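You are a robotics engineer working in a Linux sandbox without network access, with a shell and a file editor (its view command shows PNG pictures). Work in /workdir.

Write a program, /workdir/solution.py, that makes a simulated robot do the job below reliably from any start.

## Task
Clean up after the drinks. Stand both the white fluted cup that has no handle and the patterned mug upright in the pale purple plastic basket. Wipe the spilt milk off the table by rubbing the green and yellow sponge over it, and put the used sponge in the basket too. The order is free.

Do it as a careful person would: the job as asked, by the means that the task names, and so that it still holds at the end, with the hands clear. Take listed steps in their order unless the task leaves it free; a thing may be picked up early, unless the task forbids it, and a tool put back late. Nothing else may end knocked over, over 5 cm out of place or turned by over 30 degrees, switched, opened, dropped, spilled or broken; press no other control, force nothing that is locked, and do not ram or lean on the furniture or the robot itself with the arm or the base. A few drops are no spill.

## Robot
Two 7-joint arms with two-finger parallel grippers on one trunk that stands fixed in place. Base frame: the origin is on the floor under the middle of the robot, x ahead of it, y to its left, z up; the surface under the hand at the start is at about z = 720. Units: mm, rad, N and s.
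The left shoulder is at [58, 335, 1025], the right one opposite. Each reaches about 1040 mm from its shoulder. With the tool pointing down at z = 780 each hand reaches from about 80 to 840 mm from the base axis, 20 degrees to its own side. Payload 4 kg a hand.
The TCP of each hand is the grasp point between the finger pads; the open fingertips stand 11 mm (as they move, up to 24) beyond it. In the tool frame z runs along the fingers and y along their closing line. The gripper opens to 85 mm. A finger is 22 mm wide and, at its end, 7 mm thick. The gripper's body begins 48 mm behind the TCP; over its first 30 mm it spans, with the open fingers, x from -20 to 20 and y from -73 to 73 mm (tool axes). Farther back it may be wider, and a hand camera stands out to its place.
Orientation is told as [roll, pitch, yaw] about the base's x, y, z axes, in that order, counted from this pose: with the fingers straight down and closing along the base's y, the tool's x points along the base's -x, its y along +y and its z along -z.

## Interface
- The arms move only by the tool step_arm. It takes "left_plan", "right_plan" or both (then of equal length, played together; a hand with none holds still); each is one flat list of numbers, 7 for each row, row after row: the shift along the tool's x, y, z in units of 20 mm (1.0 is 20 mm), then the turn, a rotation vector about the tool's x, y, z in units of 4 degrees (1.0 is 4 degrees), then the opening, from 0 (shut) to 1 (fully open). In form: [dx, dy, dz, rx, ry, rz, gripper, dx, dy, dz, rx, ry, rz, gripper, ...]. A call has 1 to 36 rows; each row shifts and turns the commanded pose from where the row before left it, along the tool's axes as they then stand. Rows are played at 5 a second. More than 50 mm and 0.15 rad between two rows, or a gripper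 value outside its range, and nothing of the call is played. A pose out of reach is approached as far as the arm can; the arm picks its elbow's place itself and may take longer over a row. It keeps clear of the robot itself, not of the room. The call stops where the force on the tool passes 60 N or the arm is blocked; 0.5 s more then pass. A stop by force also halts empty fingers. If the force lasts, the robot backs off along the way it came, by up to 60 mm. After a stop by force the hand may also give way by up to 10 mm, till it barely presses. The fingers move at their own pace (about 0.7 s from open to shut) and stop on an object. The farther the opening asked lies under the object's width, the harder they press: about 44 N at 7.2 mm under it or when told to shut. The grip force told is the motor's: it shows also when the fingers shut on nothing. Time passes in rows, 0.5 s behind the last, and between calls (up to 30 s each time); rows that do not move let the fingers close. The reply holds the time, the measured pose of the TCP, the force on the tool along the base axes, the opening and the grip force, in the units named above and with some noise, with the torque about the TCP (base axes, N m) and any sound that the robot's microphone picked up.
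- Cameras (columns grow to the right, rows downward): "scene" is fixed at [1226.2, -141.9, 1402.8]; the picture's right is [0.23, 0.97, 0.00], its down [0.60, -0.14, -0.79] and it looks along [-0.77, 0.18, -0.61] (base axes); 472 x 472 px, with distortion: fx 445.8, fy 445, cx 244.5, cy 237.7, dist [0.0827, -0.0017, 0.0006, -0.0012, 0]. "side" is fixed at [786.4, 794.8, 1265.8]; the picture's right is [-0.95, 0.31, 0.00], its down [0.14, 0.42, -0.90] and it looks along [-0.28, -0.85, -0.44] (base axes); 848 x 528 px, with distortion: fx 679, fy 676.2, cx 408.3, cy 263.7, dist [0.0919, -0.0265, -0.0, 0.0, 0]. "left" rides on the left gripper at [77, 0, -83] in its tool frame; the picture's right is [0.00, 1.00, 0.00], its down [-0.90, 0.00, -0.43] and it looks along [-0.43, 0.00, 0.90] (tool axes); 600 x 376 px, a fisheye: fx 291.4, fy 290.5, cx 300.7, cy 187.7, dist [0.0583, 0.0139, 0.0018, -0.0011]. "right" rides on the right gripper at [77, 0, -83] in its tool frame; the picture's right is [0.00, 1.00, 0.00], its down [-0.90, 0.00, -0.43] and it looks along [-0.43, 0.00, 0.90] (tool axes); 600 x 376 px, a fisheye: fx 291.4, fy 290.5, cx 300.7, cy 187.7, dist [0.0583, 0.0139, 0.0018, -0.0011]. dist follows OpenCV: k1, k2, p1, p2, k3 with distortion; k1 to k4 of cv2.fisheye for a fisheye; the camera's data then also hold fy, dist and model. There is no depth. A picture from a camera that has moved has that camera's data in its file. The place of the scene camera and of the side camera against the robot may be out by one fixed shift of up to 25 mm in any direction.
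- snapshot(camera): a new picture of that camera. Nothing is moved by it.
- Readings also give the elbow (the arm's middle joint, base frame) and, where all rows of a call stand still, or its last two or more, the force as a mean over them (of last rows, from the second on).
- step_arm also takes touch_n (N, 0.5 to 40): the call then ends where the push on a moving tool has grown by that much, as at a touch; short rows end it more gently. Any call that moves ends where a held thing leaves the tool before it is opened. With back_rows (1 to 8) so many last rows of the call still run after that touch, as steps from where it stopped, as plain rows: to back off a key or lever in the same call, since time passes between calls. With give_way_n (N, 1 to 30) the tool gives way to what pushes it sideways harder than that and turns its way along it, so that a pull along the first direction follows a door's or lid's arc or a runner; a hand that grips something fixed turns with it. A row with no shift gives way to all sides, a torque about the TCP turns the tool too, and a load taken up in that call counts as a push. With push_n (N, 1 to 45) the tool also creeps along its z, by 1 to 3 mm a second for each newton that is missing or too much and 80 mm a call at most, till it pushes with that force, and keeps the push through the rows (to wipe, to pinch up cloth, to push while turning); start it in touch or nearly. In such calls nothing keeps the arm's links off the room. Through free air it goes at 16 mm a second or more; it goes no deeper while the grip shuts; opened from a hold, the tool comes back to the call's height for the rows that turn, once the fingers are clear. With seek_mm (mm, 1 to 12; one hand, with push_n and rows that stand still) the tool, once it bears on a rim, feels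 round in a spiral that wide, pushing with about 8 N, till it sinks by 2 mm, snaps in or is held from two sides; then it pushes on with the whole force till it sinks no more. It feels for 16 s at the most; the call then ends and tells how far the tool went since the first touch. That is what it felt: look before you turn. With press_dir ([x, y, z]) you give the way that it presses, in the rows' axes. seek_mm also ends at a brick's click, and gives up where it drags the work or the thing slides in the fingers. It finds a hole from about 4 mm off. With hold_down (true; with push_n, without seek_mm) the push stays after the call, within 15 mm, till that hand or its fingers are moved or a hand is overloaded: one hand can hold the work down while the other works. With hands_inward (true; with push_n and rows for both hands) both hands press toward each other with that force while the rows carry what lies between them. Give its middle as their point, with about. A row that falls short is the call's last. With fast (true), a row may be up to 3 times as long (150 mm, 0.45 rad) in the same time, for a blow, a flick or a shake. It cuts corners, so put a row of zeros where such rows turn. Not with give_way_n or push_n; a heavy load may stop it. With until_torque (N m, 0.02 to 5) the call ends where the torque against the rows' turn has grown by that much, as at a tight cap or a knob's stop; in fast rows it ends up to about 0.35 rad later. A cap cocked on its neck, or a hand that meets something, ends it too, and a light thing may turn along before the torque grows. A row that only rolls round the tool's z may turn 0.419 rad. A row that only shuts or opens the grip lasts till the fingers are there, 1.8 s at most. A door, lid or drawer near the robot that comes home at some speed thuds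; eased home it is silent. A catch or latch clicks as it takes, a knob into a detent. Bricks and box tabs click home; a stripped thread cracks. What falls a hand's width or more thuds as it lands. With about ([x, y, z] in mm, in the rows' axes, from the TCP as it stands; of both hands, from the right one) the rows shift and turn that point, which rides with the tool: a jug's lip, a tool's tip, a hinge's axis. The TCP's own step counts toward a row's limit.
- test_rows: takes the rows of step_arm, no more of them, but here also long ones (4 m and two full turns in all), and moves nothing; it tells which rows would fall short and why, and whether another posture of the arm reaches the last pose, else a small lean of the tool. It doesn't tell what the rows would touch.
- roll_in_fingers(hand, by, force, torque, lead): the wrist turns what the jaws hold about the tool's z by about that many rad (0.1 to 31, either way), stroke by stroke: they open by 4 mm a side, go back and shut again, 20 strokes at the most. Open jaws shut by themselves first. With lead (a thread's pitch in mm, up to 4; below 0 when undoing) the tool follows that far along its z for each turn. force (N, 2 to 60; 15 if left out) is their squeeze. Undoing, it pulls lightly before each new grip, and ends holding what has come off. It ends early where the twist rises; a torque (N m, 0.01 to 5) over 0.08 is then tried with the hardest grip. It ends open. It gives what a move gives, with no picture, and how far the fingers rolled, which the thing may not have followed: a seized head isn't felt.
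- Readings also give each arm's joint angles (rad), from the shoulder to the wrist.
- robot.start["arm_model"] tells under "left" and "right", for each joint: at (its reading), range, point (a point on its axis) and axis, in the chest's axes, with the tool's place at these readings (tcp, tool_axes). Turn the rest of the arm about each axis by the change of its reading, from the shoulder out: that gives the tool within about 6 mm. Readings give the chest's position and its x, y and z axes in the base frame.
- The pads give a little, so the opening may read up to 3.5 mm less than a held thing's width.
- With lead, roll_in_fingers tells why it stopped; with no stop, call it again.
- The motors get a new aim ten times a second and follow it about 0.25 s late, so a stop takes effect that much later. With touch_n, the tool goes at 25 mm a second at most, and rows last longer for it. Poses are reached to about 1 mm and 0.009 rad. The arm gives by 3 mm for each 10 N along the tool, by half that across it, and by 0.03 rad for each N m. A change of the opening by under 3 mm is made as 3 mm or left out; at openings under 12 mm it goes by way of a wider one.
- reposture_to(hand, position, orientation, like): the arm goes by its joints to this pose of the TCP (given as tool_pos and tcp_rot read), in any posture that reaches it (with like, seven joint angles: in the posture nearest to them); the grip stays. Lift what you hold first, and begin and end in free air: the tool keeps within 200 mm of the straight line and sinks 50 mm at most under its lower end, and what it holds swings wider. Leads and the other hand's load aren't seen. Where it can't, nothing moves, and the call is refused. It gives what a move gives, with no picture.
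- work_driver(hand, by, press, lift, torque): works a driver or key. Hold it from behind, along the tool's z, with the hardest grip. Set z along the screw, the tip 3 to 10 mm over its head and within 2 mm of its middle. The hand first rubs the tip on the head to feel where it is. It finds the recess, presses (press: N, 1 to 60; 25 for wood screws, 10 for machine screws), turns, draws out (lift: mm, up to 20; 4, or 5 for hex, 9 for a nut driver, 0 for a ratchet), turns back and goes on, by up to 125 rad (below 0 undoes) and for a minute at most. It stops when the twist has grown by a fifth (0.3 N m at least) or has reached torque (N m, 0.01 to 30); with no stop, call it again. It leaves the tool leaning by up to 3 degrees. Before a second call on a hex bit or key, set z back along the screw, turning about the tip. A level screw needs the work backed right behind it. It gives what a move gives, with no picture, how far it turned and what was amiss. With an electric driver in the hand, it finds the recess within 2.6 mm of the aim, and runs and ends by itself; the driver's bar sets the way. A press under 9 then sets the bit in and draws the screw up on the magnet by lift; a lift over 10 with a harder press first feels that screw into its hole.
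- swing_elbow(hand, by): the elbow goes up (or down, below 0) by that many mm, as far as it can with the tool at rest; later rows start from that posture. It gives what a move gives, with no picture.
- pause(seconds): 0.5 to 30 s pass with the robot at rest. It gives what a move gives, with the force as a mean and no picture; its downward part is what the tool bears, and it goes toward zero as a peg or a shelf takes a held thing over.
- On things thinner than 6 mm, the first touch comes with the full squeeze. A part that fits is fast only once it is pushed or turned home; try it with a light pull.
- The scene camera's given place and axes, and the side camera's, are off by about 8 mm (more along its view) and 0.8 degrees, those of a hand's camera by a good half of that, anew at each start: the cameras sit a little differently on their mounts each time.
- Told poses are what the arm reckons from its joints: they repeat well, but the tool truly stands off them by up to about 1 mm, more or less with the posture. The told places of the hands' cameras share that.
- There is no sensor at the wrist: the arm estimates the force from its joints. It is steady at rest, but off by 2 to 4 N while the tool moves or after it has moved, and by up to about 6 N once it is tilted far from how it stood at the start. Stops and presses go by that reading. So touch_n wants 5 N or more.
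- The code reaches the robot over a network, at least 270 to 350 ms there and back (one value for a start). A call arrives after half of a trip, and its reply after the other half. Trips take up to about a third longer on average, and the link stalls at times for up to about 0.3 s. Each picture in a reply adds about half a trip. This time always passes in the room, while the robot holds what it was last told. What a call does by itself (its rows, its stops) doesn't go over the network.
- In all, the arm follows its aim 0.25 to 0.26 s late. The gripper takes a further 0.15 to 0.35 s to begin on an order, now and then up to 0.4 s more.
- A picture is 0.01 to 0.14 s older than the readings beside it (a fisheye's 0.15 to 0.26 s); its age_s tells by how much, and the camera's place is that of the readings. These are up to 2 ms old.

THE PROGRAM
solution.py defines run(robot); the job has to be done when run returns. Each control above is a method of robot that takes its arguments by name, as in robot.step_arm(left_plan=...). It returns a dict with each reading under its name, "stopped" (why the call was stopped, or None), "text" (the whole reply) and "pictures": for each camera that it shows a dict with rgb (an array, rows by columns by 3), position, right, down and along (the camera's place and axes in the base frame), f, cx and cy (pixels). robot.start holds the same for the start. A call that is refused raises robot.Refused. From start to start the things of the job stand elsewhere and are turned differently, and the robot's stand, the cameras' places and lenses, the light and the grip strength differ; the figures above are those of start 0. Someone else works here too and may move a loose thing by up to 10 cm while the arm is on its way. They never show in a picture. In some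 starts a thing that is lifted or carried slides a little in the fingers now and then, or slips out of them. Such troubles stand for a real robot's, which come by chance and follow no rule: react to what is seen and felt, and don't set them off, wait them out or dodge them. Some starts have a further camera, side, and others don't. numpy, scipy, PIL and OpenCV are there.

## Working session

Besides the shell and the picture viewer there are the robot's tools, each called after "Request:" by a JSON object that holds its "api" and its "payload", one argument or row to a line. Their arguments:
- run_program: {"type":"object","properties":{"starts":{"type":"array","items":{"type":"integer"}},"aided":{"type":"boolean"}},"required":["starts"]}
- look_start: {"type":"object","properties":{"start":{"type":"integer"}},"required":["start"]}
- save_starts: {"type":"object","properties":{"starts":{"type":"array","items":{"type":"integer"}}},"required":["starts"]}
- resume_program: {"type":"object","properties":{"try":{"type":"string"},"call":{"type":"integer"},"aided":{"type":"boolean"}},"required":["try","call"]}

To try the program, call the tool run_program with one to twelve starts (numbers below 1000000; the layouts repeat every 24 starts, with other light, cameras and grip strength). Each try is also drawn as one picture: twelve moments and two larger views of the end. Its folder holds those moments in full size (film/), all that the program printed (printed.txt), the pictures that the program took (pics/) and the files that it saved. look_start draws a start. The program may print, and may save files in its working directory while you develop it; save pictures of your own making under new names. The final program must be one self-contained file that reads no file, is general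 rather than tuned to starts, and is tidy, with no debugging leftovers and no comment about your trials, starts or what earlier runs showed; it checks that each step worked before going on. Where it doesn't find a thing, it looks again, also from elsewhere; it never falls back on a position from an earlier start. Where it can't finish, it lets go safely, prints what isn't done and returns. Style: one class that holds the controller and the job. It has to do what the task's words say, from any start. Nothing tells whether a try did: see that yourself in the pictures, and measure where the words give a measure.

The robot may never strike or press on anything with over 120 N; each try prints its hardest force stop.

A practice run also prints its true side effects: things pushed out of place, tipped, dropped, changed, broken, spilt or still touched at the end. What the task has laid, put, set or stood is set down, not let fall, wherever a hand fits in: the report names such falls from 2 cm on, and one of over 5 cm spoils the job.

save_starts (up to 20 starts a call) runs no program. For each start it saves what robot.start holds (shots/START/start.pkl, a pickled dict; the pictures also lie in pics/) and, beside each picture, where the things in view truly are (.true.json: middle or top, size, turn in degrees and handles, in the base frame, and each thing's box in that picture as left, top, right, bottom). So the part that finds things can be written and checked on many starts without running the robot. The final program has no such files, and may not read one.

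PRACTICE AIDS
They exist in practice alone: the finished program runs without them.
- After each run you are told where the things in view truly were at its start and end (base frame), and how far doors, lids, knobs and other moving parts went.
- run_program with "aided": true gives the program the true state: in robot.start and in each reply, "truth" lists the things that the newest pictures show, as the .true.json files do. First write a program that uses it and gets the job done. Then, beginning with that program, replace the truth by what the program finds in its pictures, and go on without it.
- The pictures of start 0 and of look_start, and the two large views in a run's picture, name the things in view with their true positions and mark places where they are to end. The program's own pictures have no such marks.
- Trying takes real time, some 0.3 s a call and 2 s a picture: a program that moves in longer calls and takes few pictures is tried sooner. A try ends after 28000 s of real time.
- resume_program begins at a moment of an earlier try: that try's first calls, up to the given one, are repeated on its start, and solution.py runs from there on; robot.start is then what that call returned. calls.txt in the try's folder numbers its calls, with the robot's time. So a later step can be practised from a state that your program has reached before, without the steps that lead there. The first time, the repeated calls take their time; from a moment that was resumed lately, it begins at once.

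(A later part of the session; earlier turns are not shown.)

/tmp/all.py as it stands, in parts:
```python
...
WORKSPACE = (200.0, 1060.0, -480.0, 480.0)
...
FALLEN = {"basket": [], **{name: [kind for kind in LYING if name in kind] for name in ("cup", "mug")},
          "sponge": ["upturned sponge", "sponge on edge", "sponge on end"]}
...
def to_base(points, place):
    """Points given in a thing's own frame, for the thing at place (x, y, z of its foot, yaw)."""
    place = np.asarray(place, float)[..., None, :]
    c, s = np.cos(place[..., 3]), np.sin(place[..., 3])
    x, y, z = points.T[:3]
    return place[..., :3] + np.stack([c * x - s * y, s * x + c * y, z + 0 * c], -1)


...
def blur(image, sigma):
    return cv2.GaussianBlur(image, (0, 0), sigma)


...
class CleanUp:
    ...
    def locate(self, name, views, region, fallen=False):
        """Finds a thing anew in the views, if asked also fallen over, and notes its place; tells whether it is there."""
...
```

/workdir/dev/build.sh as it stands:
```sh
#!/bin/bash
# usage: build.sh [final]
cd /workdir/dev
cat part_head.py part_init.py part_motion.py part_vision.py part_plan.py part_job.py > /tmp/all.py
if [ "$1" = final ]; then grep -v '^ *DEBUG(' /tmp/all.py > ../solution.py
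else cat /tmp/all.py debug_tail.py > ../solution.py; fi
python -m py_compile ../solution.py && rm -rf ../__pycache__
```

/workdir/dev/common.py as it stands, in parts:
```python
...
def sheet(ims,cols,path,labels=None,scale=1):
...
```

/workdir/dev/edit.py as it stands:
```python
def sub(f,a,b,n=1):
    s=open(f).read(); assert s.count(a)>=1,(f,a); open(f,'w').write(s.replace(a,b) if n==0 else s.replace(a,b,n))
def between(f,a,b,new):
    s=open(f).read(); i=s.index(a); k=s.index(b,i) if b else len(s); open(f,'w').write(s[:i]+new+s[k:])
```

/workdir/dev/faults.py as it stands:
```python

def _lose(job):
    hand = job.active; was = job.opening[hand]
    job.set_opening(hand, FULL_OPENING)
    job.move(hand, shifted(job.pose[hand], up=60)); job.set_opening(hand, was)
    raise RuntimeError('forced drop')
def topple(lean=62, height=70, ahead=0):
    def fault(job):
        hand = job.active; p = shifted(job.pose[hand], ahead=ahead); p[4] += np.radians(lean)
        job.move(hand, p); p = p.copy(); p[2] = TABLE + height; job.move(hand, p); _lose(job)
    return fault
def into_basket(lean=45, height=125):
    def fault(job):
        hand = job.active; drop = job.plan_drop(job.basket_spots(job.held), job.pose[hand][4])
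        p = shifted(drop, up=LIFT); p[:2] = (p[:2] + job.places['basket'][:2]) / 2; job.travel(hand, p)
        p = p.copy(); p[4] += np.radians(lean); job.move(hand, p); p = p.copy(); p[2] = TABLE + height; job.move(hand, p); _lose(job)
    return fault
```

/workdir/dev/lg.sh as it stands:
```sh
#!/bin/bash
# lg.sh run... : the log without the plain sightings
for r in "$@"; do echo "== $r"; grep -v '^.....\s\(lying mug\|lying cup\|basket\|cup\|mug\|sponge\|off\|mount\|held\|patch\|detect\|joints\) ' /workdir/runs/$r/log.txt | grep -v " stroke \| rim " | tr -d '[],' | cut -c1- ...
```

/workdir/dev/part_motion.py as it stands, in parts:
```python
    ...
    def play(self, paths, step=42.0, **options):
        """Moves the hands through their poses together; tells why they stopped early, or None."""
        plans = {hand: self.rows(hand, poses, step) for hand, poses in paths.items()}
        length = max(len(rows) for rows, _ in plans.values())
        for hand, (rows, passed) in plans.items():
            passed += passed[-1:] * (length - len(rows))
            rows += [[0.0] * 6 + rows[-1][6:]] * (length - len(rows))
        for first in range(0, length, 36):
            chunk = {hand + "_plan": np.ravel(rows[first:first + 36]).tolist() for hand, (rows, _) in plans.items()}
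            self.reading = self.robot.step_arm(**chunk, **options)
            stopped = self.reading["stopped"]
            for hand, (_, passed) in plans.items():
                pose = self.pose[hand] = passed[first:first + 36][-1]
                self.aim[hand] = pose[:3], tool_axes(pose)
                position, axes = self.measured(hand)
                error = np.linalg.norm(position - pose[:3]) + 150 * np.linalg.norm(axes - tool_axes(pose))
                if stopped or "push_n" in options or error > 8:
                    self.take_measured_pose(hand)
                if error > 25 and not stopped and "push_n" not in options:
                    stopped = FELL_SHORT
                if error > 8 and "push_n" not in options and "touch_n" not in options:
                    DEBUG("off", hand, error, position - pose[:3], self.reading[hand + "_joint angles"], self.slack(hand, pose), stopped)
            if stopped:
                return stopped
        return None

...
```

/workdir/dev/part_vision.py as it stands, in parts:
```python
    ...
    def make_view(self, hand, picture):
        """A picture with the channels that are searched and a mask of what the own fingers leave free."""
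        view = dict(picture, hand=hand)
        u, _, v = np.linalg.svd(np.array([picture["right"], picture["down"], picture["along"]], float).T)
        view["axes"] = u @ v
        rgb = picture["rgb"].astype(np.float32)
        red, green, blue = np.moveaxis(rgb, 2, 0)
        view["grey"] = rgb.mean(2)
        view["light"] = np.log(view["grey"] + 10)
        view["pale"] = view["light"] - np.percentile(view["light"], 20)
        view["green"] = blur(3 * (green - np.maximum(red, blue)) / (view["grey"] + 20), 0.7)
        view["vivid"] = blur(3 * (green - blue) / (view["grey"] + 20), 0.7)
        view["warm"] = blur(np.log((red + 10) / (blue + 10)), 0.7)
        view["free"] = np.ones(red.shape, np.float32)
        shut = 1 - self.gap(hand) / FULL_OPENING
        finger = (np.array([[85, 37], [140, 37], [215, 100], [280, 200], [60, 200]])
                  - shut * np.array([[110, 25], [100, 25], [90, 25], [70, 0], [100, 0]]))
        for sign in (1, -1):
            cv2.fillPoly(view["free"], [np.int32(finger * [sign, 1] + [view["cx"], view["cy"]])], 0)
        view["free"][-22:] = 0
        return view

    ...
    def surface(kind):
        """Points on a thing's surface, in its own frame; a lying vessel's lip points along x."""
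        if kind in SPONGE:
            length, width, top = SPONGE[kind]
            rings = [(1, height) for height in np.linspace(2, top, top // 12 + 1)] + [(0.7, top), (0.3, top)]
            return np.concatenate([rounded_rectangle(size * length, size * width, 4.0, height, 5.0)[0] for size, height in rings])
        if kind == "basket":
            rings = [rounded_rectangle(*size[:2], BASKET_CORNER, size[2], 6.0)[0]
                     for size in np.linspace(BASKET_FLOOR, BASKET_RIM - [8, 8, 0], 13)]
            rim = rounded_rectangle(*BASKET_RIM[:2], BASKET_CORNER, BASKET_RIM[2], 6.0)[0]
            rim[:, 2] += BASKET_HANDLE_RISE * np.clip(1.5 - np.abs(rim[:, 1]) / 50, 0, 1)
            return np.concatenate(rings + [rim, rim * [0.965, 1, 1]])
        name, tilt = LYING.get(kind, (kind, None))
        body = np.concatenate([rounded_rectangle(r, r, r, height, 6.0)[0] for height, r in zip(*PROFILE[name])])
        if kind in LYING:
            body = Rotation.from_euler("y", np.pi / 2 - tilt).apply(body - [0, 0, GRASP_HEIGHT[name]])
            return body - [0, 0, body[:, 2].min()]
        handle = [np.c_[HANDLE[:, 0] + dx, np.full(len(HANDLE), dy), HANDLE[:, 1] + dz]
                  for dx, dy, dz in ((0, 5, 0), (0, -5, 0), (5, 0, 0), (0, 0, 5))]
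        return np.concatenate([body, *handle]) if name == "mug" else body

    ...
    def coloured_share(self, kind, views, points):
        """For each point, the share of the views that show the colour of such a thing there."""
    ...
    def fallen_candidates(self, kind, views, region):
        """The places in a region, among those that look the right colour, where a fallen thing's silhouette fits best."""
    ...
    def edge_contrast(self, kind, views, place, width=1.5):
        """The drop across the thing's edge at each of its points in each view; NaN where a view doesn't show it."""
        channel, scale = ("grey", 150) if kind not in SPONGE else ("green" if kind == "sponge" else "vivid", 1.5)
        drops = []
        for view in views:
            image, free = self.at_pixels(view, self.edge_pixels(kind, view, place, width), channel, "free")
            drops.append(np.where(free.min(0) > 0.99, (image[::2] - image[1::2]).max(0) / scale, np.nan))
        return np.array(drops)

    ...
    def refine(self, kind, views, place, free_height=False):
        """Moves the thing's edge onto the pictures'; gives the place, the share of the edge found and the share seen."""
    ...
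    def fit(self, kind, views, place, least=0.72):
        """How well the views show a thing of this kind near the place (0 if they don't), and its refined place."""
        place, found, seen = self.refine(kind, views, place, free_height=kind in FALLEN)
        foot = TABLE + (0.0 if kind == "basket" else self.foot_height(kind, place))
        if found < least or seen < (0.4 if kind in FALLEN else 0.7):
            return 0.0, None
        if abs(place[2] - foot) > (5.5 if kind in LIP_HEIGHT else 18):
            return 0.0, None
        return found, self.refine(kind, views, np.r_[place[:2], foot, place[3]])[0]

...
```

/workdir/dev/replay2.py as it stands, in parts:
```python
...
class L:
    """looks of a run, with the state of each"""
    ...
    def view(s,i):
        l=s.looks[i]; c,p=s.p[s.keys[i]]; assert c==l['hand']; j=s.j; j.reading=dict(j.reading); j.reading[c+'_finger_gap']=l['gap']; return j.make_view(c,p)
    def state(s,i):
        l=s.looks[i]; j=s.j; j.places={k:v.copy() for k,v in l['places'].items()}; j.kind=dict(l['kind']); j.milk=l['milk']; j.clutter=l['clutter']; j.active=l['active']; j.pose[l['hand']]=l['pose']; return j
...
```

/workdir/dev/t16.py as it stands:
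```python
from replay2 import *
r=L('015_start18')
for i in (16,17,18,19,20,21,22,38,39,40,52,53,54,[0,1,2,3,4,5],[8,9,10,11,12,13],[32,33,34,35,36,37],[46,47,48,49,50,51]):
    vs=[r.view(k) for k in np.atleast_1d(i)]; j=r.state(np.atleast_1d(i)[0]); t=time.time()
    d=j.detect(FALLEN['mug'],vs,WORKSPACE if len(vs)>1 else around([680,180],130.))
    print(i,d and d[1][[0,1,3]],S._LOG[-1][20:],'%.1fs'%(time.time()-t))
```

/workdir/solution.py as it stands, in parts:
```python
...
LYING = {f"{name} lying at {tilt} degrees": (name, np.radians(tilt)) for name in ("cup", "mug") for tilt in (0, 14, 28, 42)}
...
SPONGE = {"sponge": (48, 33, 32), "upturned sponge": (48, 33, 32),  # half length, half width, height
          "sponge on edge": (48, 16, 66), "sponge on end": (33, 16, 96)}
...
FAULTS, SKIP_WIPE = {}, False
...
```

```bash
cd /workdir/dev; python - <<'E'
from edit import *
f='part_vision.py'
sub(f,'''            return 0.0, None
        return found, self.refine''','''            return 0.0, None
        if kind not in FALLEN and self.coloured_share(kind, views, to_base(self.surface(kind), [place])).mean() < 0.6:
            return 0.0, None
        return found, self.refine''')
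between('part_motion.py','''                if error > 8 and "push_n" not in options and "touch_n" not in options:''','''            if stopped:
                return stopped''','')
E
./build.sh; python t16.py 2>&1 | cut -c1-120; ./lg.sh 019_start6 | head -30; head -40 ../runs/019_start6/calls.txt | cut -c1-100
```

```text
16 [681.56 180.79   3.88] ng at 14 degrees 0.88 [0.0, 0.0, 0.0, 0.0, 0.0, 0.0, 0.0, 0.0, 0.0, 0.0, 0.88, 0.0, 0.0, 0.0, 
17 None ng at 0 degrees 0.0 [0.0, 0.0, 0.0, 0.0, 0.0, 0.0, 0.0, 0.0, 0.0, 0.0, 0.0, 0.0, 0.0, 0.0, 0.0, 0.0, 0.0, 0.0, 0
18 None ng at 0 degrees 0.0 [0.0, 0.0, 0.0, 0.0, 0.0, 0.0, 0.0, 0.0, 0.0, 0.0, 0.0, 0.0, 0.0, 0.0, 0.0, 0.0, 0.0, 0.0, 0
19 [679.31 180.2    3.85] ng at 0 degrees 0.88 [0.0, 0.0, 0.0, 0.88, 0.87, 0.0, 0.0, 0.0, 0.0, 0.0, 0.0, 0.78, 0.77, 0.0
20 [679.6  179.26   3.8 ] ng at 14 degrees 0.92 [0.0, 0.0, 0.0, 0.0, 0.0, 0.0, 0.92, 0.85, 0.0, 0.0, 0.0, 0.0, 0.0, 0.0,
21 [679.63 179.68   3.86] ng at 0 degrees 0.91 [0.0, 0.0, 0.0, 0.0, 0.0, 0.91, 0.91, 0.0, 0.0, 0.0, 0.0, 0.0, 0.0, 0.82,
22 [679.24 179.22   3.87] ng at 0 degrees 0.87 [0.0, 0.0, 0.0, 0.0, 0.0, 0.87, 0.87, 0.0, 0.0, 0.0, 0.0, 0.0, 0.0, 0.75,
38 None ng at 0 degrees 0.0 [0.0, 0.0, 0.0, 0.0, 0.0, 0.0, 0.0, 0.0, 0.0, 0.0, 0.0, 0.0, 0.0, 0.0, 0.0, 0.0, 0.0, 0.0, 0
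39 None ng at 0 degrees 0.0 [0.0, 0.0, 0.0, 0.0, 0.0, 0.0, 0.0, 0.0, 0.0, 0.0, 0.0, 0.0, 0.0, 0.0, 0.0, 0.0, 0.0, 0.0, 0
40 [679.02 179.23   3.85] ng at 0 degrees 0.92 [0.0, 0.0, 0.0, 0.0, 0.0, 0.92, 0.92, 0.0, 0.0, 0.0, 0.0, 0.0, 0.0, 0.82,
52 [682.11 180.11   3.83] ng at 14 degrees 0.76 [0.0, 0.0, 0.0, 0.0, 0.0, 0.0, 0.0, 0.0, 0.0, 0.0, 0.0, 0.0, 0.0, 0.76, 
53 [680.07 178.12   3.84] ng at 0 degrees 0.91 [0.0, 0.0, 0.0, 0.0, 0.0, 0.91, 0.91, 0.0, 0.0, 0.0, 0.0, 0.0, 0.0, 0.88,
54 [678.83 179.89   3.86] ng at 0 degrees 0.94 [0.0, 0.0, 0.0, 0.0, 0.94, 0.0, 0.0, 0.0, 0.0, 0.0, 0.0, 0.0, 0.8, 0.0, 0
[0, 1, 2, 3, 4, 5] [723.54 274.43   5.87] ng at 0 degrees 0.93 [0.0, 0.0, 0.0, 0.0, 0.0, 0.93, 0.93, 0.0, 0.0, 0.0, 0.0,
[8, 9, 10, 11, 12, 13] [754.1  268.27   5.89] ng at 0 degrees 0.87 [0.0, 0.87, 0.0, 0.0, 0.87, 0.0, 0.0, 0.87, 0.0, 0.76
[32, 33, 34, 35, 36, 37] [679.18 178.64   3.84] ng at 0 degrees 0.89 [0.0, 0.0, 0.0, 0.0, 0.0, 0.89, 0.89, 0.0, 0.0, 0.0
[46, 47, 48, 49, 50, 51] [679.47 178.63   3.85] ng at 0 degrees 0.93 [0.0, 0.0, 0.0, 0.0, 0.0, 0.93, 0.93, 0.0, 0.0, 0.0
== 019_start6
 11.6 survey 551.0 51.7 720.5 981
 11.6 pick cup left 698.8 118.9 769.0 -60.0 8.0
 32.9 gripped 71.2 36.8
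 44.5 TROUBLE forced drop
 59.5 survey 551.0 51.7 720.5 2277
 59.5 pick mug right 705.3 -320.4 779.0 -60.0 8.0
 75.7 pick mug right 774.1 -286.5 779.0 -50.0 16.0
 88.7 gripped 75.2 36.4
 90.7 drop mug right 450.6 -257.4 782.0 -60.0 16.0
101.2 touch 0.56 75.2 0.3 -0.1 -1.9
105.2 pick sponge left 555.2 216.2 752.0 85.5 0.0
123.9 gripped 29.2 13.2
135.7 TROUBLE forced drop
153.0 survey 551.4 52.4 720.5 509
153.0 pick sponge left 553.1 164.2 752.0 84.8 0.0
177.6 gripped 29.2 12.6
179.7 wipe 587.2 7.8 752.0 517.6 96.0 752.0 80.0 0.0 4 0.02
216.3 change inf
216.3 wipe 587.2 7.8 752.0 517.6 96.0 752.0 80.0 0.2 4 0.0
254.0 change 2456.0
254.0 wipe 587.2 7.8 752.0 517.6 96.0 752.0 80.0 0.4 4 0.0
291.7 change 0.0
291.7 drop sponge left 332.1 -176.3 760.0 70.0 0.0
301.0 touch 13.0 28.8 -0.5 -0.1 -0.1
318.1 survey 551.4 52.4 720.5 2104
337.5 survey 551.4 52.4 720.5 2092
356.9 survey 551.4 52.4 720.5 607
377.1 survey 551.4 52.4 720.5 2310
1 3.6 s step_arm
2 3.9 s snapshot
3 4.4 s snapshot
4 8.1 s step_arm
5 8.4 s snapshot
6 8.9 s snapshot
7 11.6 s step_arm
8 11.9 s snapshot
9 12.4 s snapshot
10 20.7 s step_arm
11 23.8 s step_arm
12 24.1 s snapshot
13 26.1 s step_arm
14 26.4 s snapshot
15 27.6 s step_arm
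16 31.0 s step_arm
17 32.9 s step_arm
18 34.9 s step_arm
19 37.6 s step_arm
20 39.2 s step_arm
21 41.0 s step_arm
22 42.4 s step_arm
23 44.5 s step_arm
24 46.5 s step_arm
25 47.7 s step_arm
26 51.3 s step_arm
27 51.6 s snapshot
28 52.1 s snapshot
29 56.0 s step_arm
30 56.3 s snapshot
31 56.7 s snapshot
32 59.5 s step_arm
33 59.8 s snapshot
34 60.2 s snapshot
35 70.5 s step_arm
36 73.4 s step_arm
37 73.7 s snapshot
38 75.7 s step_arm
39 76.0 s snapshot
40 78.1 s step_arm
```

```bash
cd /workdir/dev; echo "SKIP_WIPE = True" >> ../solution.py
```

```text
(no output)
```

Request:
{"api": "resume_program", "payload": {
  "try": "019_start6",
  "call": 25
}}

```text
start 6: the program ran to its end; ended at 177 s after 54 calls; force stops 0; side effects: sponge was laid on the spill, not wiped over it; picture: runs/020_start6/film.png
truly, at the start (base frame, mm): white fluted cup middle [699.0, 119.0, 757.0], turned 62.0 degrees; plastic basket top [385.0, -201.0, 723.0], turned 85.0 degrees; patterned mug middle [705.0, -304.0, 763.0], turned 89.0 degrees; sponge middle [556.0, 218.0, 736.0]; plastic basket middle [385.0, -201.0, 771.0], turned 85.0 degrees; large paper tissue middle [361.0, -202.0, 725.0], its own corners [[315.0, -259.0, 727.0], [401.0, -263.0, 726.0], [407.0, -145.0, 725.0], [320.0, -141.0, 724.0]], 100% lying open; tiny off-white bottle cap middle [565.0, 300.0, 764.0], turned 90.0 degrees; small paper tissue middle [317.0, -207.0, 724.0], its own corners [[283.0, -249.0, 725.0], [348.0, -250.0, 724.0], [350.0, -165.0, 724.0], [285.0, -163.0, 724.0]], 100% lying open; zip bag middle [340.0, -175.0, 726.0], its own corners [[258.0, -257.0, 727.0], [409.0, -269.0, 726.0], [422.0, -98.0, 724.0], [271.0, -87.0, 725.0]], 100% lying open; drinking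 glass middle [330.0, 350.0, 772.0], turned 90.0 degrees; tiny off-white bottle middle [565.0, 300.0, 744.0], turned 90.0 degrees
truly, at the end (base frame, mm): white fluted cup middle [461.0, -157.0, 760.0], turned 5.0 degrees; plastic basket top [385.0, -201.0, 723.0], turned 85.0 degrees; patterned mug middle [442.0, -246.0, 766.0], turned 129.0 degrees; sponge middle [556.0, 218.0, 736.0]; plastic basket middle [385.0, -201.0, 771.0], turned 85.0 degrees; large paper tissue middle [361.0, -202.0, 725.0], its own corners [[315.0, -259.0, 727.0], [401.0, -263.0, 726.0], [407.0, -145.0, 725.0], [320.0, -141.0, 724.0]], 100% lying open; small paper tissue middle [317.0, -207.0, 724.0], its own corners [[283.0, -249.0, 725.0], [348.0, -250.0, 724.0], [350.0, -165.0, 724.0], [285.0, -163.0, 724.0]], 100% lying open; zip bag middle [340.0, -175.0, 726.0], its own corners [[258.0, -257.0, 727.0], [409.0, -269.0, 726.0], [422.0, -98.0, 724.0], [271.0, -87.0, 725.0]], 100% lying open; small pink-lidded box lid middle [390.0, 520.0, 761.0], turned 62.0 degrees; black mesh pen cup middle [285.0, 660.0, 769.0], turned 90.0 degrees; small pink-lidded box middle [390.0, 520.0, 741.0], turned 62.0 degrees; small blue stapler arm middle [395.0, 660.0, 741.0], turned to -0.0 degrees (shut 0.0, open 13.0); drinking glass middle [330.0, 350.0, 772.0], turned 90.0 degrees; small blue stapler middle [395.0, 660.0, 730.0], turned 125.0 degrees; sugar box lid middle [285.0, 820.0, 786.0], turned 98.0 degrees; sugar box middle [285.0, 820.0, 754.0], turned 98.0 degrees
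truly, parts that move: steel stapler arm turns from 0 (shut) to 13 (open) degrees: -0 at the start, -0 to -0 on the way, -0 at the end; table cutlery drawer slides from 0 (shut) to 280 (open) mm: 0 at the start, 0 to 0 on the way, 0 at the end; small blue stapler arm turns from 0 (shut) to 13 (open) degrees: -0 at the start, -0 to -0 on the way, -0 at the end
```

```bash
cd /workdir/dev; ./lg.sh 020_start6; cat ../runs/020_start6/printed.txt
```

```text
== 020_start6
 63.2 survey 551.1 51.6 720.5 743
 63.2 pick cup lying at 42 degrees left 696.3 109.1 771.4 122.9 -25.0
100.6 gripped 70.8 36.8
102.6 drop cup left 680.0 120.0 769.0 70.0 23.0
112.0 touch 5.24 70.8 -0.3 -0.6 1.0
115.7 pick cup left 681.5 116.9 769.0 50.0 8.0
127.6 gripped 71.2 36.8
129.6 drop cup left 459.4 -156.2 772.0 50.0 8.0
139.7 touch 0.63 71.2 -0.1 0.5 1.1
143.0 pick mug right 705.4 -320.3 779.0 -100.0 8.0
162.1 gripped 75.2 36.5
164.1 drop mug right 450.7 -257.8 782.0 -60.0 8.0
173.8 touch 0.51 75.2 0.8 1.1 -1.2
```

View /workdir/runs/020_start6/film.png

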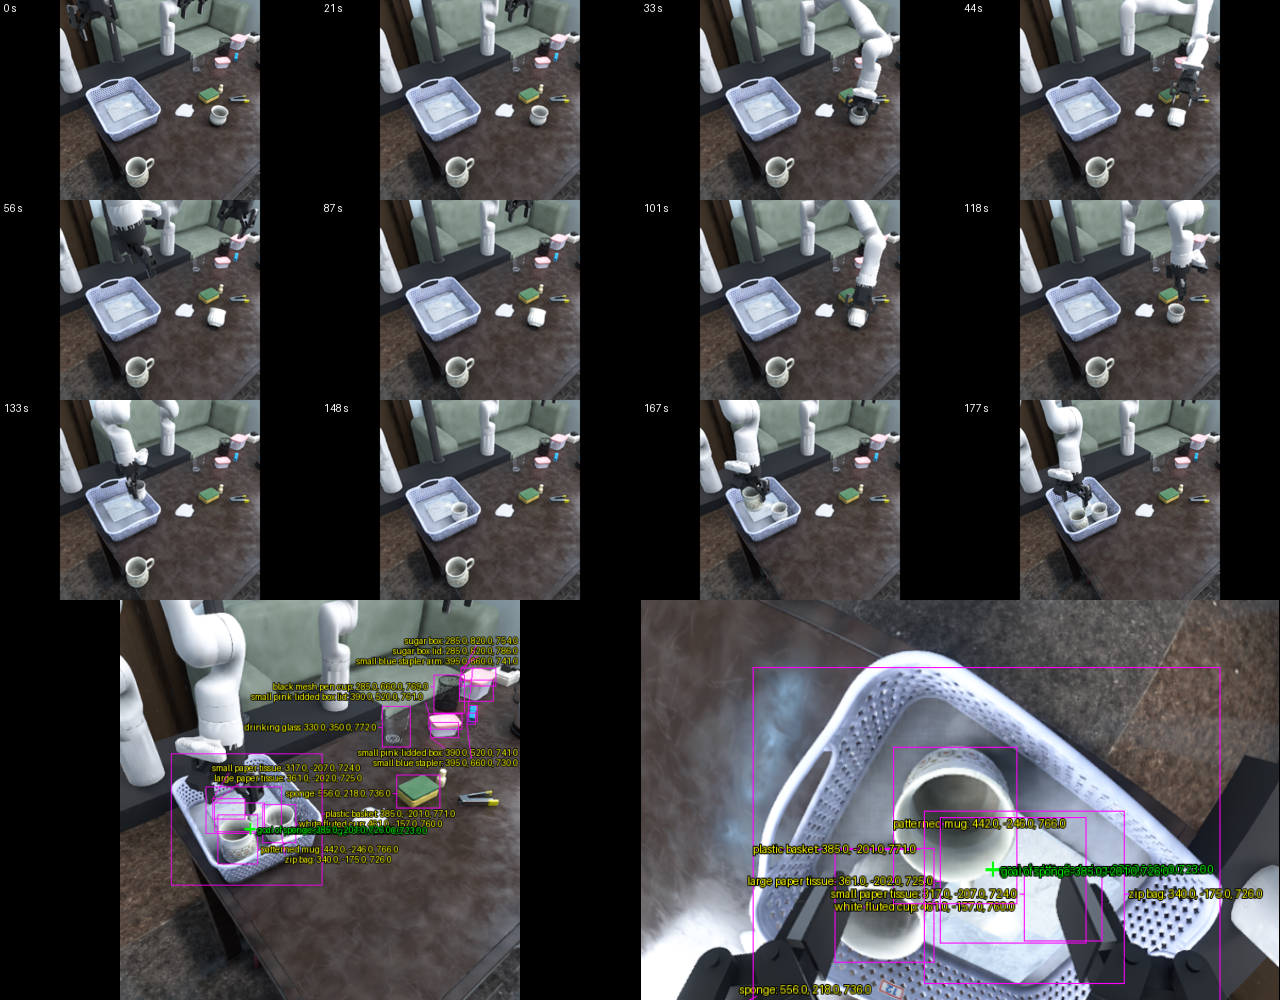

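```bash
cd /workdir/dev; ./build.sh; cat faults.py >> ../solution.py; cat >> ../solution.py <<'E'
SKIP_WIPE = True
FAULTS.update(mug=into_basket(50, 105))
E
```

```text
(no output)
```

Request:
{"api": "run_program", "payload": {
  "starts": [0,6,21]
}}

```text
start 0: the program ran to its end; ended at 111 s after 54 calls; force stops 0; side effects: mug tipped; sponge was laid on the spill, not wiped over it; patterned mug was let fall 3 cm into its place; picture: runs/021_start0/film.png
truly, at the start (base frame, mm): white fluted cup middle [665.0, 170.0, 757.0], turned 175.0 degrees; plastic basket top [328.0, -89.0, 723.0], turned 4.0 degrees; patterned mug middle [812.0, -173.0, 763.0], turned 169.0 degrees; sponge middle [595.0, 269.0, 736.0]; plastic basket middle [328.0, -89.0, 771.0], turned 4.0 degrees; tiny off-white bottle cap middle [565.0, 400.0, 764.0], turned 90.0 degrees; tiny off-white bottle middle [565.0, 400.0, 744.0], turned 90.0 degrees; zip bag middle [347.0, -40.0, 726.0], its own corners [[254.0, 29.0, 727.0], [264.0, -122.0, 726.0], [435.0, -110.0, 724.0], [423.0, 42.0, 725.0]], 100% lying open; large paper tissue middle [323.0, -65.0, 725.0], its own corners [[260.0, -27.0, 727.0], [269.0, -114.0, 726.0], [386.0, -102.0, 725.0], [377.0, -15.0, 724.0]], 100% lying open; drinking glass middle [330.0, 450.0, 772.0], turned 90.0 degrees; small paper tissue middle [312.0, -22.0, 724.0], its own corners [[265.0, 5.0, 725.0], [274.0, -59.0, 724.0], [359.0, -49.0, 724.0], [351.0, 16.0, 724.0]], 100% lying open; steel stapler middle [664.0, 426.0, 729.0], turned 65.0 degrees; steel stapler arm middle [678.0, 419.0, 728.0], turned to -0.0 degrees (shut 0.0, open 13.0)
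truly, at the end (base frame, mm): white fluted cup middle [381.0, -154.0, 760.0], turned 175.0 degrees; plastic basket top [327.0, -90.0, 723.0], turned 4.0 degrees; patterned mug middle [259.0, -137.0, 762.0], turned -67.0 degrees; sponge middle [595.0, 269.0, 736.0]; plastic basket middle [327.0, -90.0, 771.0], turned 4.0 degrees; tiny off-white bottle cap middle [565.0, 400.0, 764.0], turned 90.0 degrees; drinking glass middle [330.0, 450.0, 772.0], turned 90.0 degrees; tiny off-white bottle middle [565.0, 400.0, 744.0], turned 90.0 degrees; large paper tissue middle [322.0, -65.0, 725.0], its own corners [[258.0, -29.0, 727.0], [268.0, -115.0, 724.0], [386.0, -101.0, 725.0], [376.0, -15.0, 724.0]], 100% lying open; zip bag middle [345.0, -40.0, 726.0], its own corners [[250.0, 27.0, 728.0], [264.0, -124.0, 723.0], [434.0, -109.0, 724.0], [420.0, 42.0, 725.0]], 100% lying open; small paper tissue middle [311.0, -22.0, 724.0], its own corners [[263.0, 4.0, 725.0], [272.0, -60.0, 724.0], [358.0, -49.0, 724.0], [349.0, 16.0, 724.0]], 100% lying open
truly, parts that move: steel stapler arm turns from 0 (shut) to 13 (open) degrees: -0 at the start, -0 to -0 on the way, -0 at the end; table cutlery drawer slides from 0 (shut) to 280 (open) mm: 0 at the start, 0 to 0 on the way, 0 at the end; small blue stapler arm turns from 0 (shut) to 13 (open) degrees: -0 at the start, -0 to -0 on the way, -0 at the end
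Trouble: forced drop
Can't see: mug

start 6: the program ran to its end; ended at 108 s after 56 calls; force stops 0; side effects: sponge was laid on the spill, not wiped over it; patterned mug was let fall 3 cm into its place; picture: runs/021_start6/film.png
truly, at the start (base frame, mm): white fluted cup middle [699.0, 119.0, 757.0], turned 62.0 degrees; plastic basket top [385.0, -201.0, 723.0], turned 85.0 degrees; patterned mug middle [705.0, -304.0, 763.0], turned 89.0 degrees; sponge middle [556.0, 218.0, 736.0]; plastic basket middle [385.0, -201.0, 771.0], turned 85.0 degrees; large paper tissue middle [361.0, -202.0, 725.0], its own corners [[315.0, -259.0, 727.0], [401.0, -263.0, 726.0], [407.0, -145.0, 725.0], [320.0, -141.0, 724.0]], 100% lying open; tiny off-white bottle cap middle [565.0, 300.0, 764.0], turned 90.0 degrees; small paper tissue middle [317.0, -207.0, 724.0], its own corners [[283.0, -249.0, 725.0], [348.0, -250.0, 724.0], [350.0, -165.0, 724.0], [285.0, -163.0, 724.0]], 100% lying open; zip bag middle [340.0, -175.0, 726.0], its own corners [[258.0, -257.0, 727.0], [409.0, -269.0, 726.0], [422.0, -98.0, 724.0], [271.0, -87.0, 725.0]], 100% lying open; drinking glass middle [330.0, 350.0, 772.0], turned 90.0 degrees; tiny off-white bottle middle [565.0, 300.0, 744.0], turned 90.0 degrees
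truly, at the end (base frame, mm): white fluted cup middle [460.0, -156.0, 760.0], turned 88.0 degrees; plastic basket top [385.0, -202.0, 723.0], turned 85.0 degrees; patterned mug middle [440.0, -246.0, 766.0], turned 116.0 degrees; sponge middle [556.0, 218.0, 736.0]; plastic basket middle [385.0, -202.0, 771.0], turned 85.0 degrees; tiny off-white bottle cap middle [565.0, 300.0, 764.0], turned 90.0 degrees; drinking glass middle [330.0, 350.0, 772.0], turned 90.0 degrees; large paper tissue middle [359.0, -203.0, 725.0], its own corners [[313.0, -260.0, 727.0], [399.0, -264.0, 725.0], [405.0, -146.0, 724.0], [319.0, -142.0, 724.0]], 100% lying open; tiny off-white bottle middle [565.0, 300.0, 744.0], turned 90.0 degrees; zip bag middle [338.0, -177.0, 726.0], its own corners [[255.0, -258.0, 727.0], [407.0, -271.0, 726.0], [421.0, -100.0, 724.0], [269.0, -88.0, 724.0]], 100% lying open; small paper tissue middle [315.0, -207.0, 724.0], its own corners [[282.0, -250.0, 724.0], [347.0, -251.0, 724.0], [349.0, -165.0, 724.0], [284.0, -164.0, 724.0]], 100% lying open; small pink-lidded box lid middle [390.0, 520.0, 761.0], turned 62.0 degrees; steel stapler middle [664.0, 326.0, 729.0], turned 65.0 degrees; steel stapler arm middle [678.0, 320.0, 728.0], turned to -0.0 degrees (shut 0.0, open 13.0); small pink-lidded box middle [390.0, 520.0, 741.0], turned 62.0 degrees
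truly, parts that move: steel stapler arm turns from 0 (shut) to 13 (open) degrees: -0 at the start, -0 to -0 on the way, -0 at the end; table cutlery drawer slides from 0 (shut) to 280 (open) mm: 0 at the start, 0 to 0 on the way, 0 at the end; small blue stapler arm turns from 0 (shut) to 13 (open) degrees: -0 at the start, -0 to -0 on the way, -0 at the end
Trouble: forced drop

start 21: the program ran to its end; ended at 107 s after 52 calls; force stops 0; side effects: sponge was laid on the spill, not wiped over it; patterned mug was let fall 4 cm into its place; picture: runs/021_start21/film.png
truly, at the start (base frame, mm): white fluted cup middle [576.0, -50.0, 757.0], turned 17.0 degrees; plastic basket top [800.0, 202.0, 723.0], turned 77.0 degrees; patterned mug middle [369.0, 50.0, 763.0], turned -179.0 degrees; sponge middle [497.0, -207.0, 736.0]; plastic basket middle [800.0, 202.0, 771.0], turned 77.0 degrees; steel stapler arm middle [572.0, -319.0, 728.0], turned to -0.0 degrees (shut 0.0, open 13.0); steel stapler middle [586.0, -326.0, 729.0], turned -115.0 degrees; tiny off-white bottle cap middle [685.0, -300.0, 764.0], turned -90.0 degrees; tiny off-white bottle middle [685.0, -300.0, 744.0], turned -90.0 degrees
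truly, at the end (base frame, mm): white fluted cup middle [882.0, 236.0, 760.0], turned 17.0 degrees; plastic basket top [800.0, 202.0, 723.0], turned 77.0 degrees; patterned mug middle [863.0, 147.0, 766.0], turned 106.0 degrees; sponge middle [497.0, -207.0, 736.0]; plastic basket middle [800.0, 202.0, 771.0], turned 77.0 degrees; steel stapler arm middle [572.0, -319.0, 728.0], turned to -0.0 degrees (shut 0.0, open 13.0); steel stapler middle [586.0, -326.0, 729.0], turned -115.0 degrees; tiny off-white bottle cap middle [685.0, -300.0, 764.0], turned -90.0 degrees; tiny off-white bottle middle [685.0, -300.0, 744.0], turned -90.0 degrees
truly, parts that move: steel stapler arm turns from 0 (shut) to 13 (open) degrees: -0 at the start, -0 to -0 on the way, -0 at the end; kettle lid turns from 0 (shut) to 85 (open) degrees: -0 at the start, -0 to -0 on the way, -0 at the end
Trouble: forced drop
```

View /workdir/runs/021_start0/film.png

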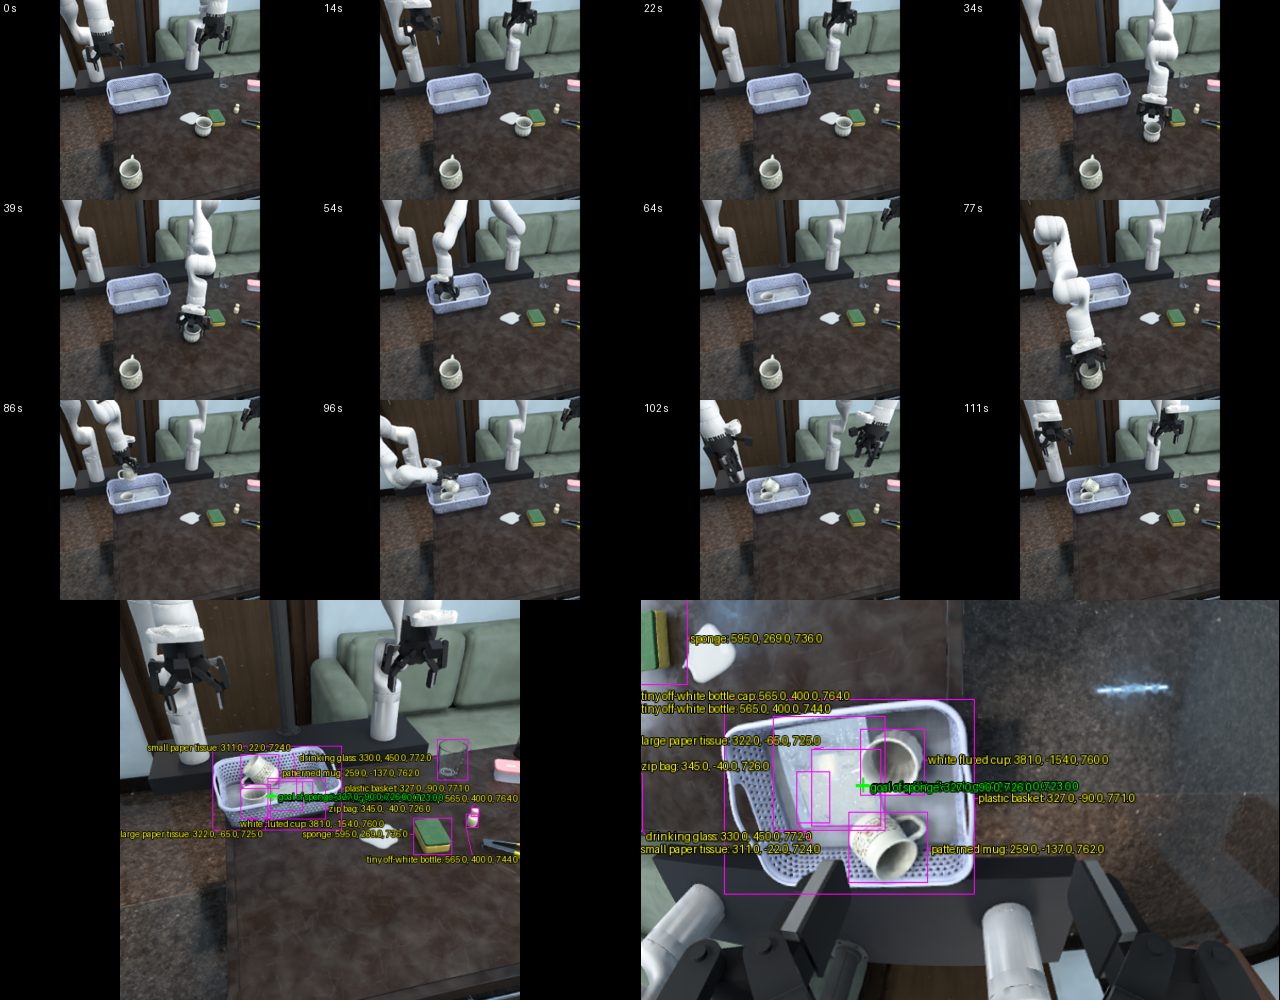

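```bash
cd /workdir/dev; tail -12 ../runs/021_start0/log.txt | cut -c1-200; cat > t22.py <<'E'
from replay2 import *
r=L('021_start0'); n=len(r.looks); print([l['time'] for l in r.looks])
i=max(k for k in range(n) if r.looks[k]['time']<111)
sheet([r.view(k)['rgb'] for k in range(n-6,n)],3,'a.png',None,0.8)
E
python t22.py
```

```text
 70.9 mug [826.2, -175.9, 720.0, 3.0] [-0.31, 0.7, 0.0, 0.05]
 78.9 gripped 74.3 44.1
 94.6 TROUBLE forced drop
 96.5 joints left [-0.08, 0.07, 0.64, 1.69, -0.04, 1.4, 0.72]
 96.5 joints right [-0.4, 1.04, -0.73, 1.8, -0.28, 1.24, 2.35]
110.1 basket [326.7, -89.0, 720.0, -1.5] [-1.27, -0.88, 0.0, 0.0]
110.1 cup [381.2, -154.1, 723.0, -0.0] [-1.32, 0.97, 0.0, 0.0]
110.1 detect mug 0.0 [0.0, 0.0, 0.0, 0.0]
110.1 detect mug lying at 0 degrees 0.0 [0.0, 0.0, 0.0, 0.0, 0.0, 0.0, 0.0, 0.0, 0.0, 0.0, 0.0, 0.0, 0.0, 0.0, 0.0, 0.0, 0.0, 0.0, 0.0, 0.0, 0.0, 0.0, 0.0, 0.0, 0.0, 0.0, 0.0, 0.0, 0.0, 0.0, 0.0, 0.0,
110.1 sponge [593.9, 268.5, 720.0, 3.0] [-0.11, -0.08, 0.0, -0.0]
110.1 patch [550.6, 152.0, 720.5] 1635 1.02 79.7
110.1 survey [550.5, 151.9, 720.5] 0
[3.6, 3.6, 8.6, 8.6, 13.0, 13.0, 24.3, 27.5, 31.7, 34.2, 46.5, 58.5, 68.2, 70.9, 100.9, 100.9, 105.7, 105.7, 110.1, 110.1]
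```

View /workdir/dev/a.png

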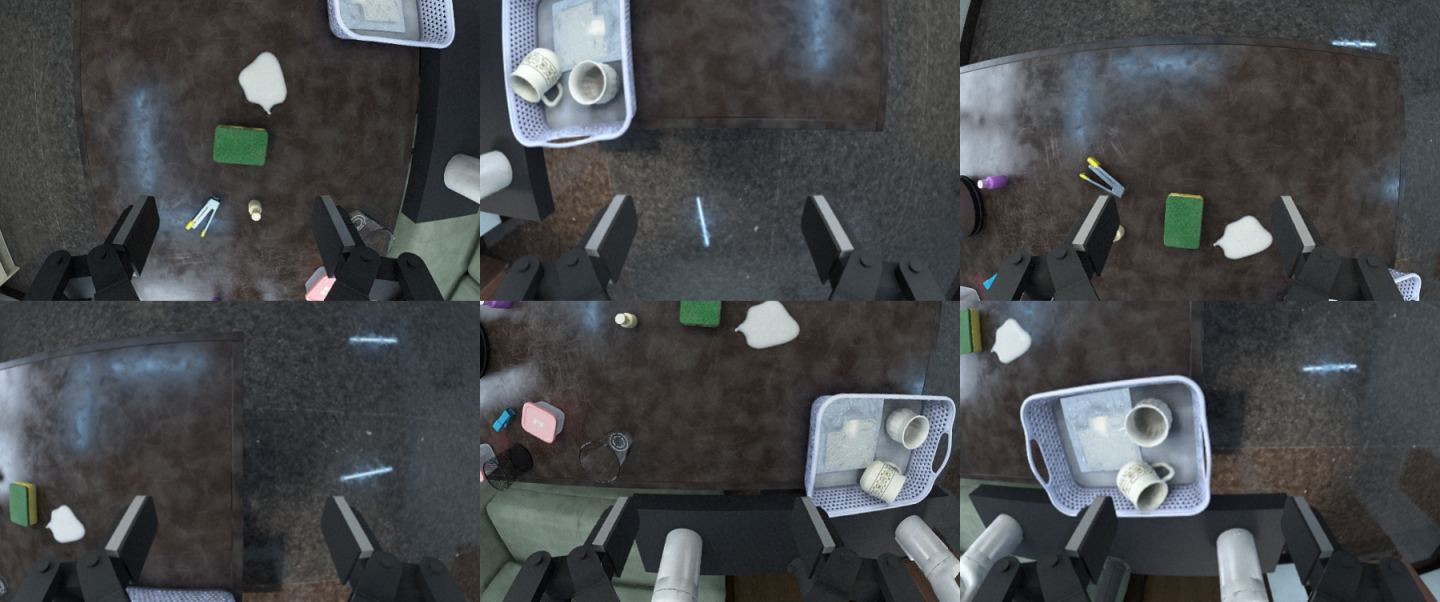

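```bash
cd /workdir/dev; ./build.sh; cat > t23.py <<'E'
from replay2 import *
import sys
def cream(v,k):
    rgb=v['rgb'].astype(np.float32); R,G,B=np.moveaxis(rgb,2,0)
    return dict(v,grey=v['grey']+k*blur((R+G)/2-B,0.7))
cases=(('021_start0','mug',110.1),('019_start6','cup',59.5),('019_start21','cup',61.5),('019_start15','cup',65.9),('015_start18','mug',133.8),('016_start18','mug',215.9))
for run,name,t in cases:
  for k in (0,1.5,3):
    r=L(run); i=max(k for k in range(len(r.looks)) if r.looks[k]['time']<t+0.1 and (k<len(r.looks)-1 or '021' in run)); vs=[r.view(k) for k in range(i-5,i+1)]; j=r.state(i); t0=time.time(); o=[]
    for n in ('basket','cup','mug','sponge'):
        if n!=name: j.kind[n]=n; j.locate(n,vs,WORKSPACE)
    vs=[cream(v,k) for v in vs]
    c=j.fallen_candidates(FALLEN[name][1],vs,WORKSPACE)
    for kind in FALLEN[name]:
        p,f,s=max((j.refine(kind,vs,p) for p in c),key=lambda x:x[1]); o.append('%.2f %s|'%(f,p[[0,1,3]].round(1)))
    print(run,k,*o,'%.0fs'%(time.time()-t0),flush=True)
E
python t23.py
```

```text
021_start0 0 0.38 [ 232.4 -131.     0.5]| 0.35 [352.2 -27.    5.9]| 0.43 [ 215.5 -139.3    3.2]| 0.53 [ 212.1 -143.2    3.2]| 12s
021_start0 1.5 0.51 [ 230.6 -132.9    3.8]| 0.52 [ 230.5 -132.9    3.8]| 0.53 [ 251.1 -118.5    7.2]| 0.44 [ 250.2 -123.3    7. ]| 11s
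021_start0 3 0.61 [ 230.2 -133.2    3.8]| 0.61 [ 230.5 -133.     3.8]| 0.77 [ 248.2 -138.8    4.5]| 0.92 [ 247.3 -135.8    4.5]| 11s
019_start6 0 0.68 [697.1 114.3   1.9]| 0.80 [696.8 113.6   2. ]| 0.97 [695.8 110.4   2.2]| 0.92 [696.  110.    2.2]| 13s
019_start6 1.5 0.68 [697.3 114.3   8.2]| 0.79 [696.5 113.9   8.3]| 0.97 [695.9 110.3   8.4]| 0.91 [696.  110.    2.2]| 12s
019_start6 3 0.68 [697.3 114.5   1.9]| 0.79 [696.8 113.7   2. ]| 0.96 [696.  110.4   2.2]| 0.90 [696.1 110.2   8.5]| 11s
019_start21 0 0.93 [558.8 -67.3   3.7]| 0.82 [562.5 -66.1   3.7]| 0.66 [565.1 -66.9   3.9]| 0.63 [565.7 -65.5   3.8]| 11s
019_start21 1.5 0.95 [558.7 -67.5   3.7]| 0.83 [562.6 -66.2   3.7]| 0.69 [563.8 -66.    3.8]| 0.66 [565.7 -65.6   3.8]| 11s
019_start21 3 0.95 [558.8 -67.5   3.7]| 0.82 [562.6 -66.4   3.8]| 0.66 [563.9 -66.    3.8]| 0.67 [563.3 -58.4   3.1]| 11s
019_start15 0 0.99 [428.1 122.4   4.2]| 0.83 [429.6 123.9   4.3]| 0.77 [430.7 122.6   4.4]| 0.77 [433.  124.4   4.5]| 11s
019_start15 1.5 0.99 [428.  122.4   4.2]| 0.82 [429.5 124.1   4.3]| 0.77 [430.8 122.7   4.4]| 0.78 [433.2 124.8   4.5]| 11s
019_start15 3 0.98 [428.1 122.3   4.2]| 0.82 [429.5 123.8   4.3]| 0.76 [430.6 122.5   4.4]| 0.78 [433.1 125.2   4.5]| 12s
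015_start18 0 0.93 [723.6 274.6   5.9]| 0.76 [723.7 272.9   5.8]| 0.67 [720.  274.    5.8]| 0.59 [718.4 276.6   5.9]| 13s
015_start18 1.5 0.95 [723.6 274.5   5.9]| 0.74 [723.8 271.8   5.8]| 0.70 [720.1 274.1   5.8]| 0.62 [718.1 277.    5.9]| 13s
015_start18 3 0.94 [723.6 274.6   5.9]| 0.72 [723.7 271.4   5.7]| 0.69 [720.  274.1   5.8]| 0.62 [718.2 277.3   5.9]| 14s
016_start18 0 0.93 [677.5 173.    3.7]| 0.73 [677.1 173.6   3.6]| 0.65 [678.8 174.7   3.6]| 0.60 [684.5 176.7   3.7]| 12s
016_start18 1.5 0.92 [677.6 173.1   3.7]| 0.71 [677.2 173.6   3.6]| 0.63 [678.7 174.4   3.6]| 0.57 [684.5 176.6   3.7]| 12s
016_start18 3 0.89 [677.6 173.    3.7]| 0.67 [676.9 173.7   3.6]| 0.59 [678.7 174.6   3.6]| 0.55 [684.5 176.7   3.7]| 12s
```

```bash
cd /workdir/dev; python - <<'E'
from edit import *
f='part_vision.py'
sub(f,'''        view["green"] =''','''        view["cream"] = view["grey"] + blur(3 * ((red + green) / 2 - blue), 0.7)
        view["green"] =''')
sub(f,'''        channel, scale = ("grey", 150) if kind not in SPONGE else ("green" if kind == "sponge" else "vivid", 1.5)
''','''        if kind in SPONGE:
            channel, scale = "green" if kind == "sponge" else "vivid", 1.5
        else:
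            channel, scale = "cream" if kind in LYING else "grey", 150
''')
E
./build.sh; echo "SKIP_WIPE = True" >> ../solution.py; tail -14 ../runs/021_start0/calls.txt
```

```text
41 89.3 s step_arm
42 91.2 s step_arm
43 92.5 s step_arm
44 94.6 s step_arm
45 96.5 s step_arm
46 100.9 s step_arm
47 101.3 s snapshot
48 101.8 s snapshot
49 105.7 s step_arm
50 106.0 s snapshot
51 106.6 s snapshot
52 110.1 s step_arm
53 110.5 s snapshot
54 111.1 s snapshot
```

Request:
{"api": "resume_program", "payload": {
  "try": "021_start0",
  "call": 48
}}

```text
start 0: the program ran to its end; ended at 284 s after 66 calls; force stops 0; side effects: mug tipped; sponge was laid on the spill, not wiped over it; patterned mug was let fall 3 cm into its place; picture: runs/022_start0/film.png
truly, at the start (base frame, mm): white fluted cup middle [665.0, 170.0, 757.0], turned 175.0 degrees; plastic basket top [328.0, -89.0, 723.0], turned 4.0 degrees; patterned mug middle [812.0, -173.0, 763.0], turned 169.0 degrees; sponge middle [595.0, 269.0, 736.0]; plastic basket middle [328.0, -89.0, 771.0], turned 4.0 degrees; tiny off-white bottle cap middle [565.0, 400.0, 764.0], turned 90.0 degrees; tiny off-white bottle middle [565.0, 400.0, 744.0], turned 90.0 degrees; zip bag middle [347.0, -40.0, 726.0], its own corners [[254.0, 29.0, 727.0], [264.0, -122.0, 726.0], [435.0, -110.0, 724.0], [423.0, 42.0, 725.0]], 100% lying open; large paper tissue middle [323.0, -65.0, 725.0], its own corners [[260.0, -27.0, 727.0], [269.0, -114.0, 726.0], [386.0, -102.0, 725.0], [377.0, -15.0, 724.0]], 100% lying open; drinking glass middle [330.0, 450.0, 772.0], turned 90.0 degrees; small paper tissue middle [312.0, -22.0, 724.0], its own corners [[265.0, 5.0, 725.0], [274.0, -59.0, 724.0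], [359.0, -49.0, 724.0], [351.0, 16.0, 724.0]], 100% lying open; steel stapler middle [664.0, 426.0, 729.0], turned 65.0 degrees; steel stapler arm middle [678.0, 419.0, 728.0], turned to -0.0 degrees (shut 0.0, open 13.0)
truly, at the end (base frame, mm): white fluted cup middle [381.0, -154.0, 760.0], turned 175.0 degrees; plastic basket top [327.0, -90.0, 723.0], turned 4.0 degrees; patterned mug middle [259.0, -137.0, 762.0], turned -67.0 degrees; sponge middle [595.0, 269.0, 736.0]; plastic basket middle [327.0, -90.0, 771.0], turned 4.0 degrees; tiny off-white bottle cap middle [565.0, 400.0, 764.0], turned 90.0 degrees; large paper tissue middle [322.0, -65.0, 725.0], its own corners [[258.0, -29.0, 727.0], [268.0, -115.0, 724.0], [386.0, -101.0, 725.0], [376.0, -15.0, 724.0]], 100% lying open; zip bag middle [345.0, -40.0, 726.0], its own corners [[250.0, 27.0, 728.0], [264.0, -124.0, 723.0], [434.0, -109.0, 724.0], [420.0, 42.0, 725.0]], 100% lying open; small paper tissue middle [311.0, -22.0, 724.0], its own corners [[263.0, 4.0, 725.0], [272.0, -60.0, 724.0], [358.0, -49.0, 724.0], [349.0, 16.0, 724.0]], 100% lying open; drinking glass middle [330.0, 450.0, 772.0], turned 90.0 degrees; tiny off-white bottle middle [565.0, 400.0, 744.0], turned 90.0 degrees
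truly, parts that move: steel stapler arm turns from 0 (shut) to 13 (open) degrees: -0 at the start, -0 to -0 on the way, -0 at the end; table cutlery drawer slides from 0 (shut) to 280 (open) mm: 0 at the start, 0 to 0 on the way, 0 at the end; small blue stapler arm turns from 0 (shut) to 13 (open) degrees: -0 at the start, -0 to -0 on the way, -0 at the end; kettle lid turns from 0 (shut) to 85 (open) degrees: -0 at the start, -0 to -0 on the way, -0 at the end
Trouble: the mug is out of reach
Trouble: the mug is out of reach
Trouble: the mug is out of reach
Trouble: the mug is out of reach
Trouble: the mug is out of reach
Trouble: the mug is out of reach
```

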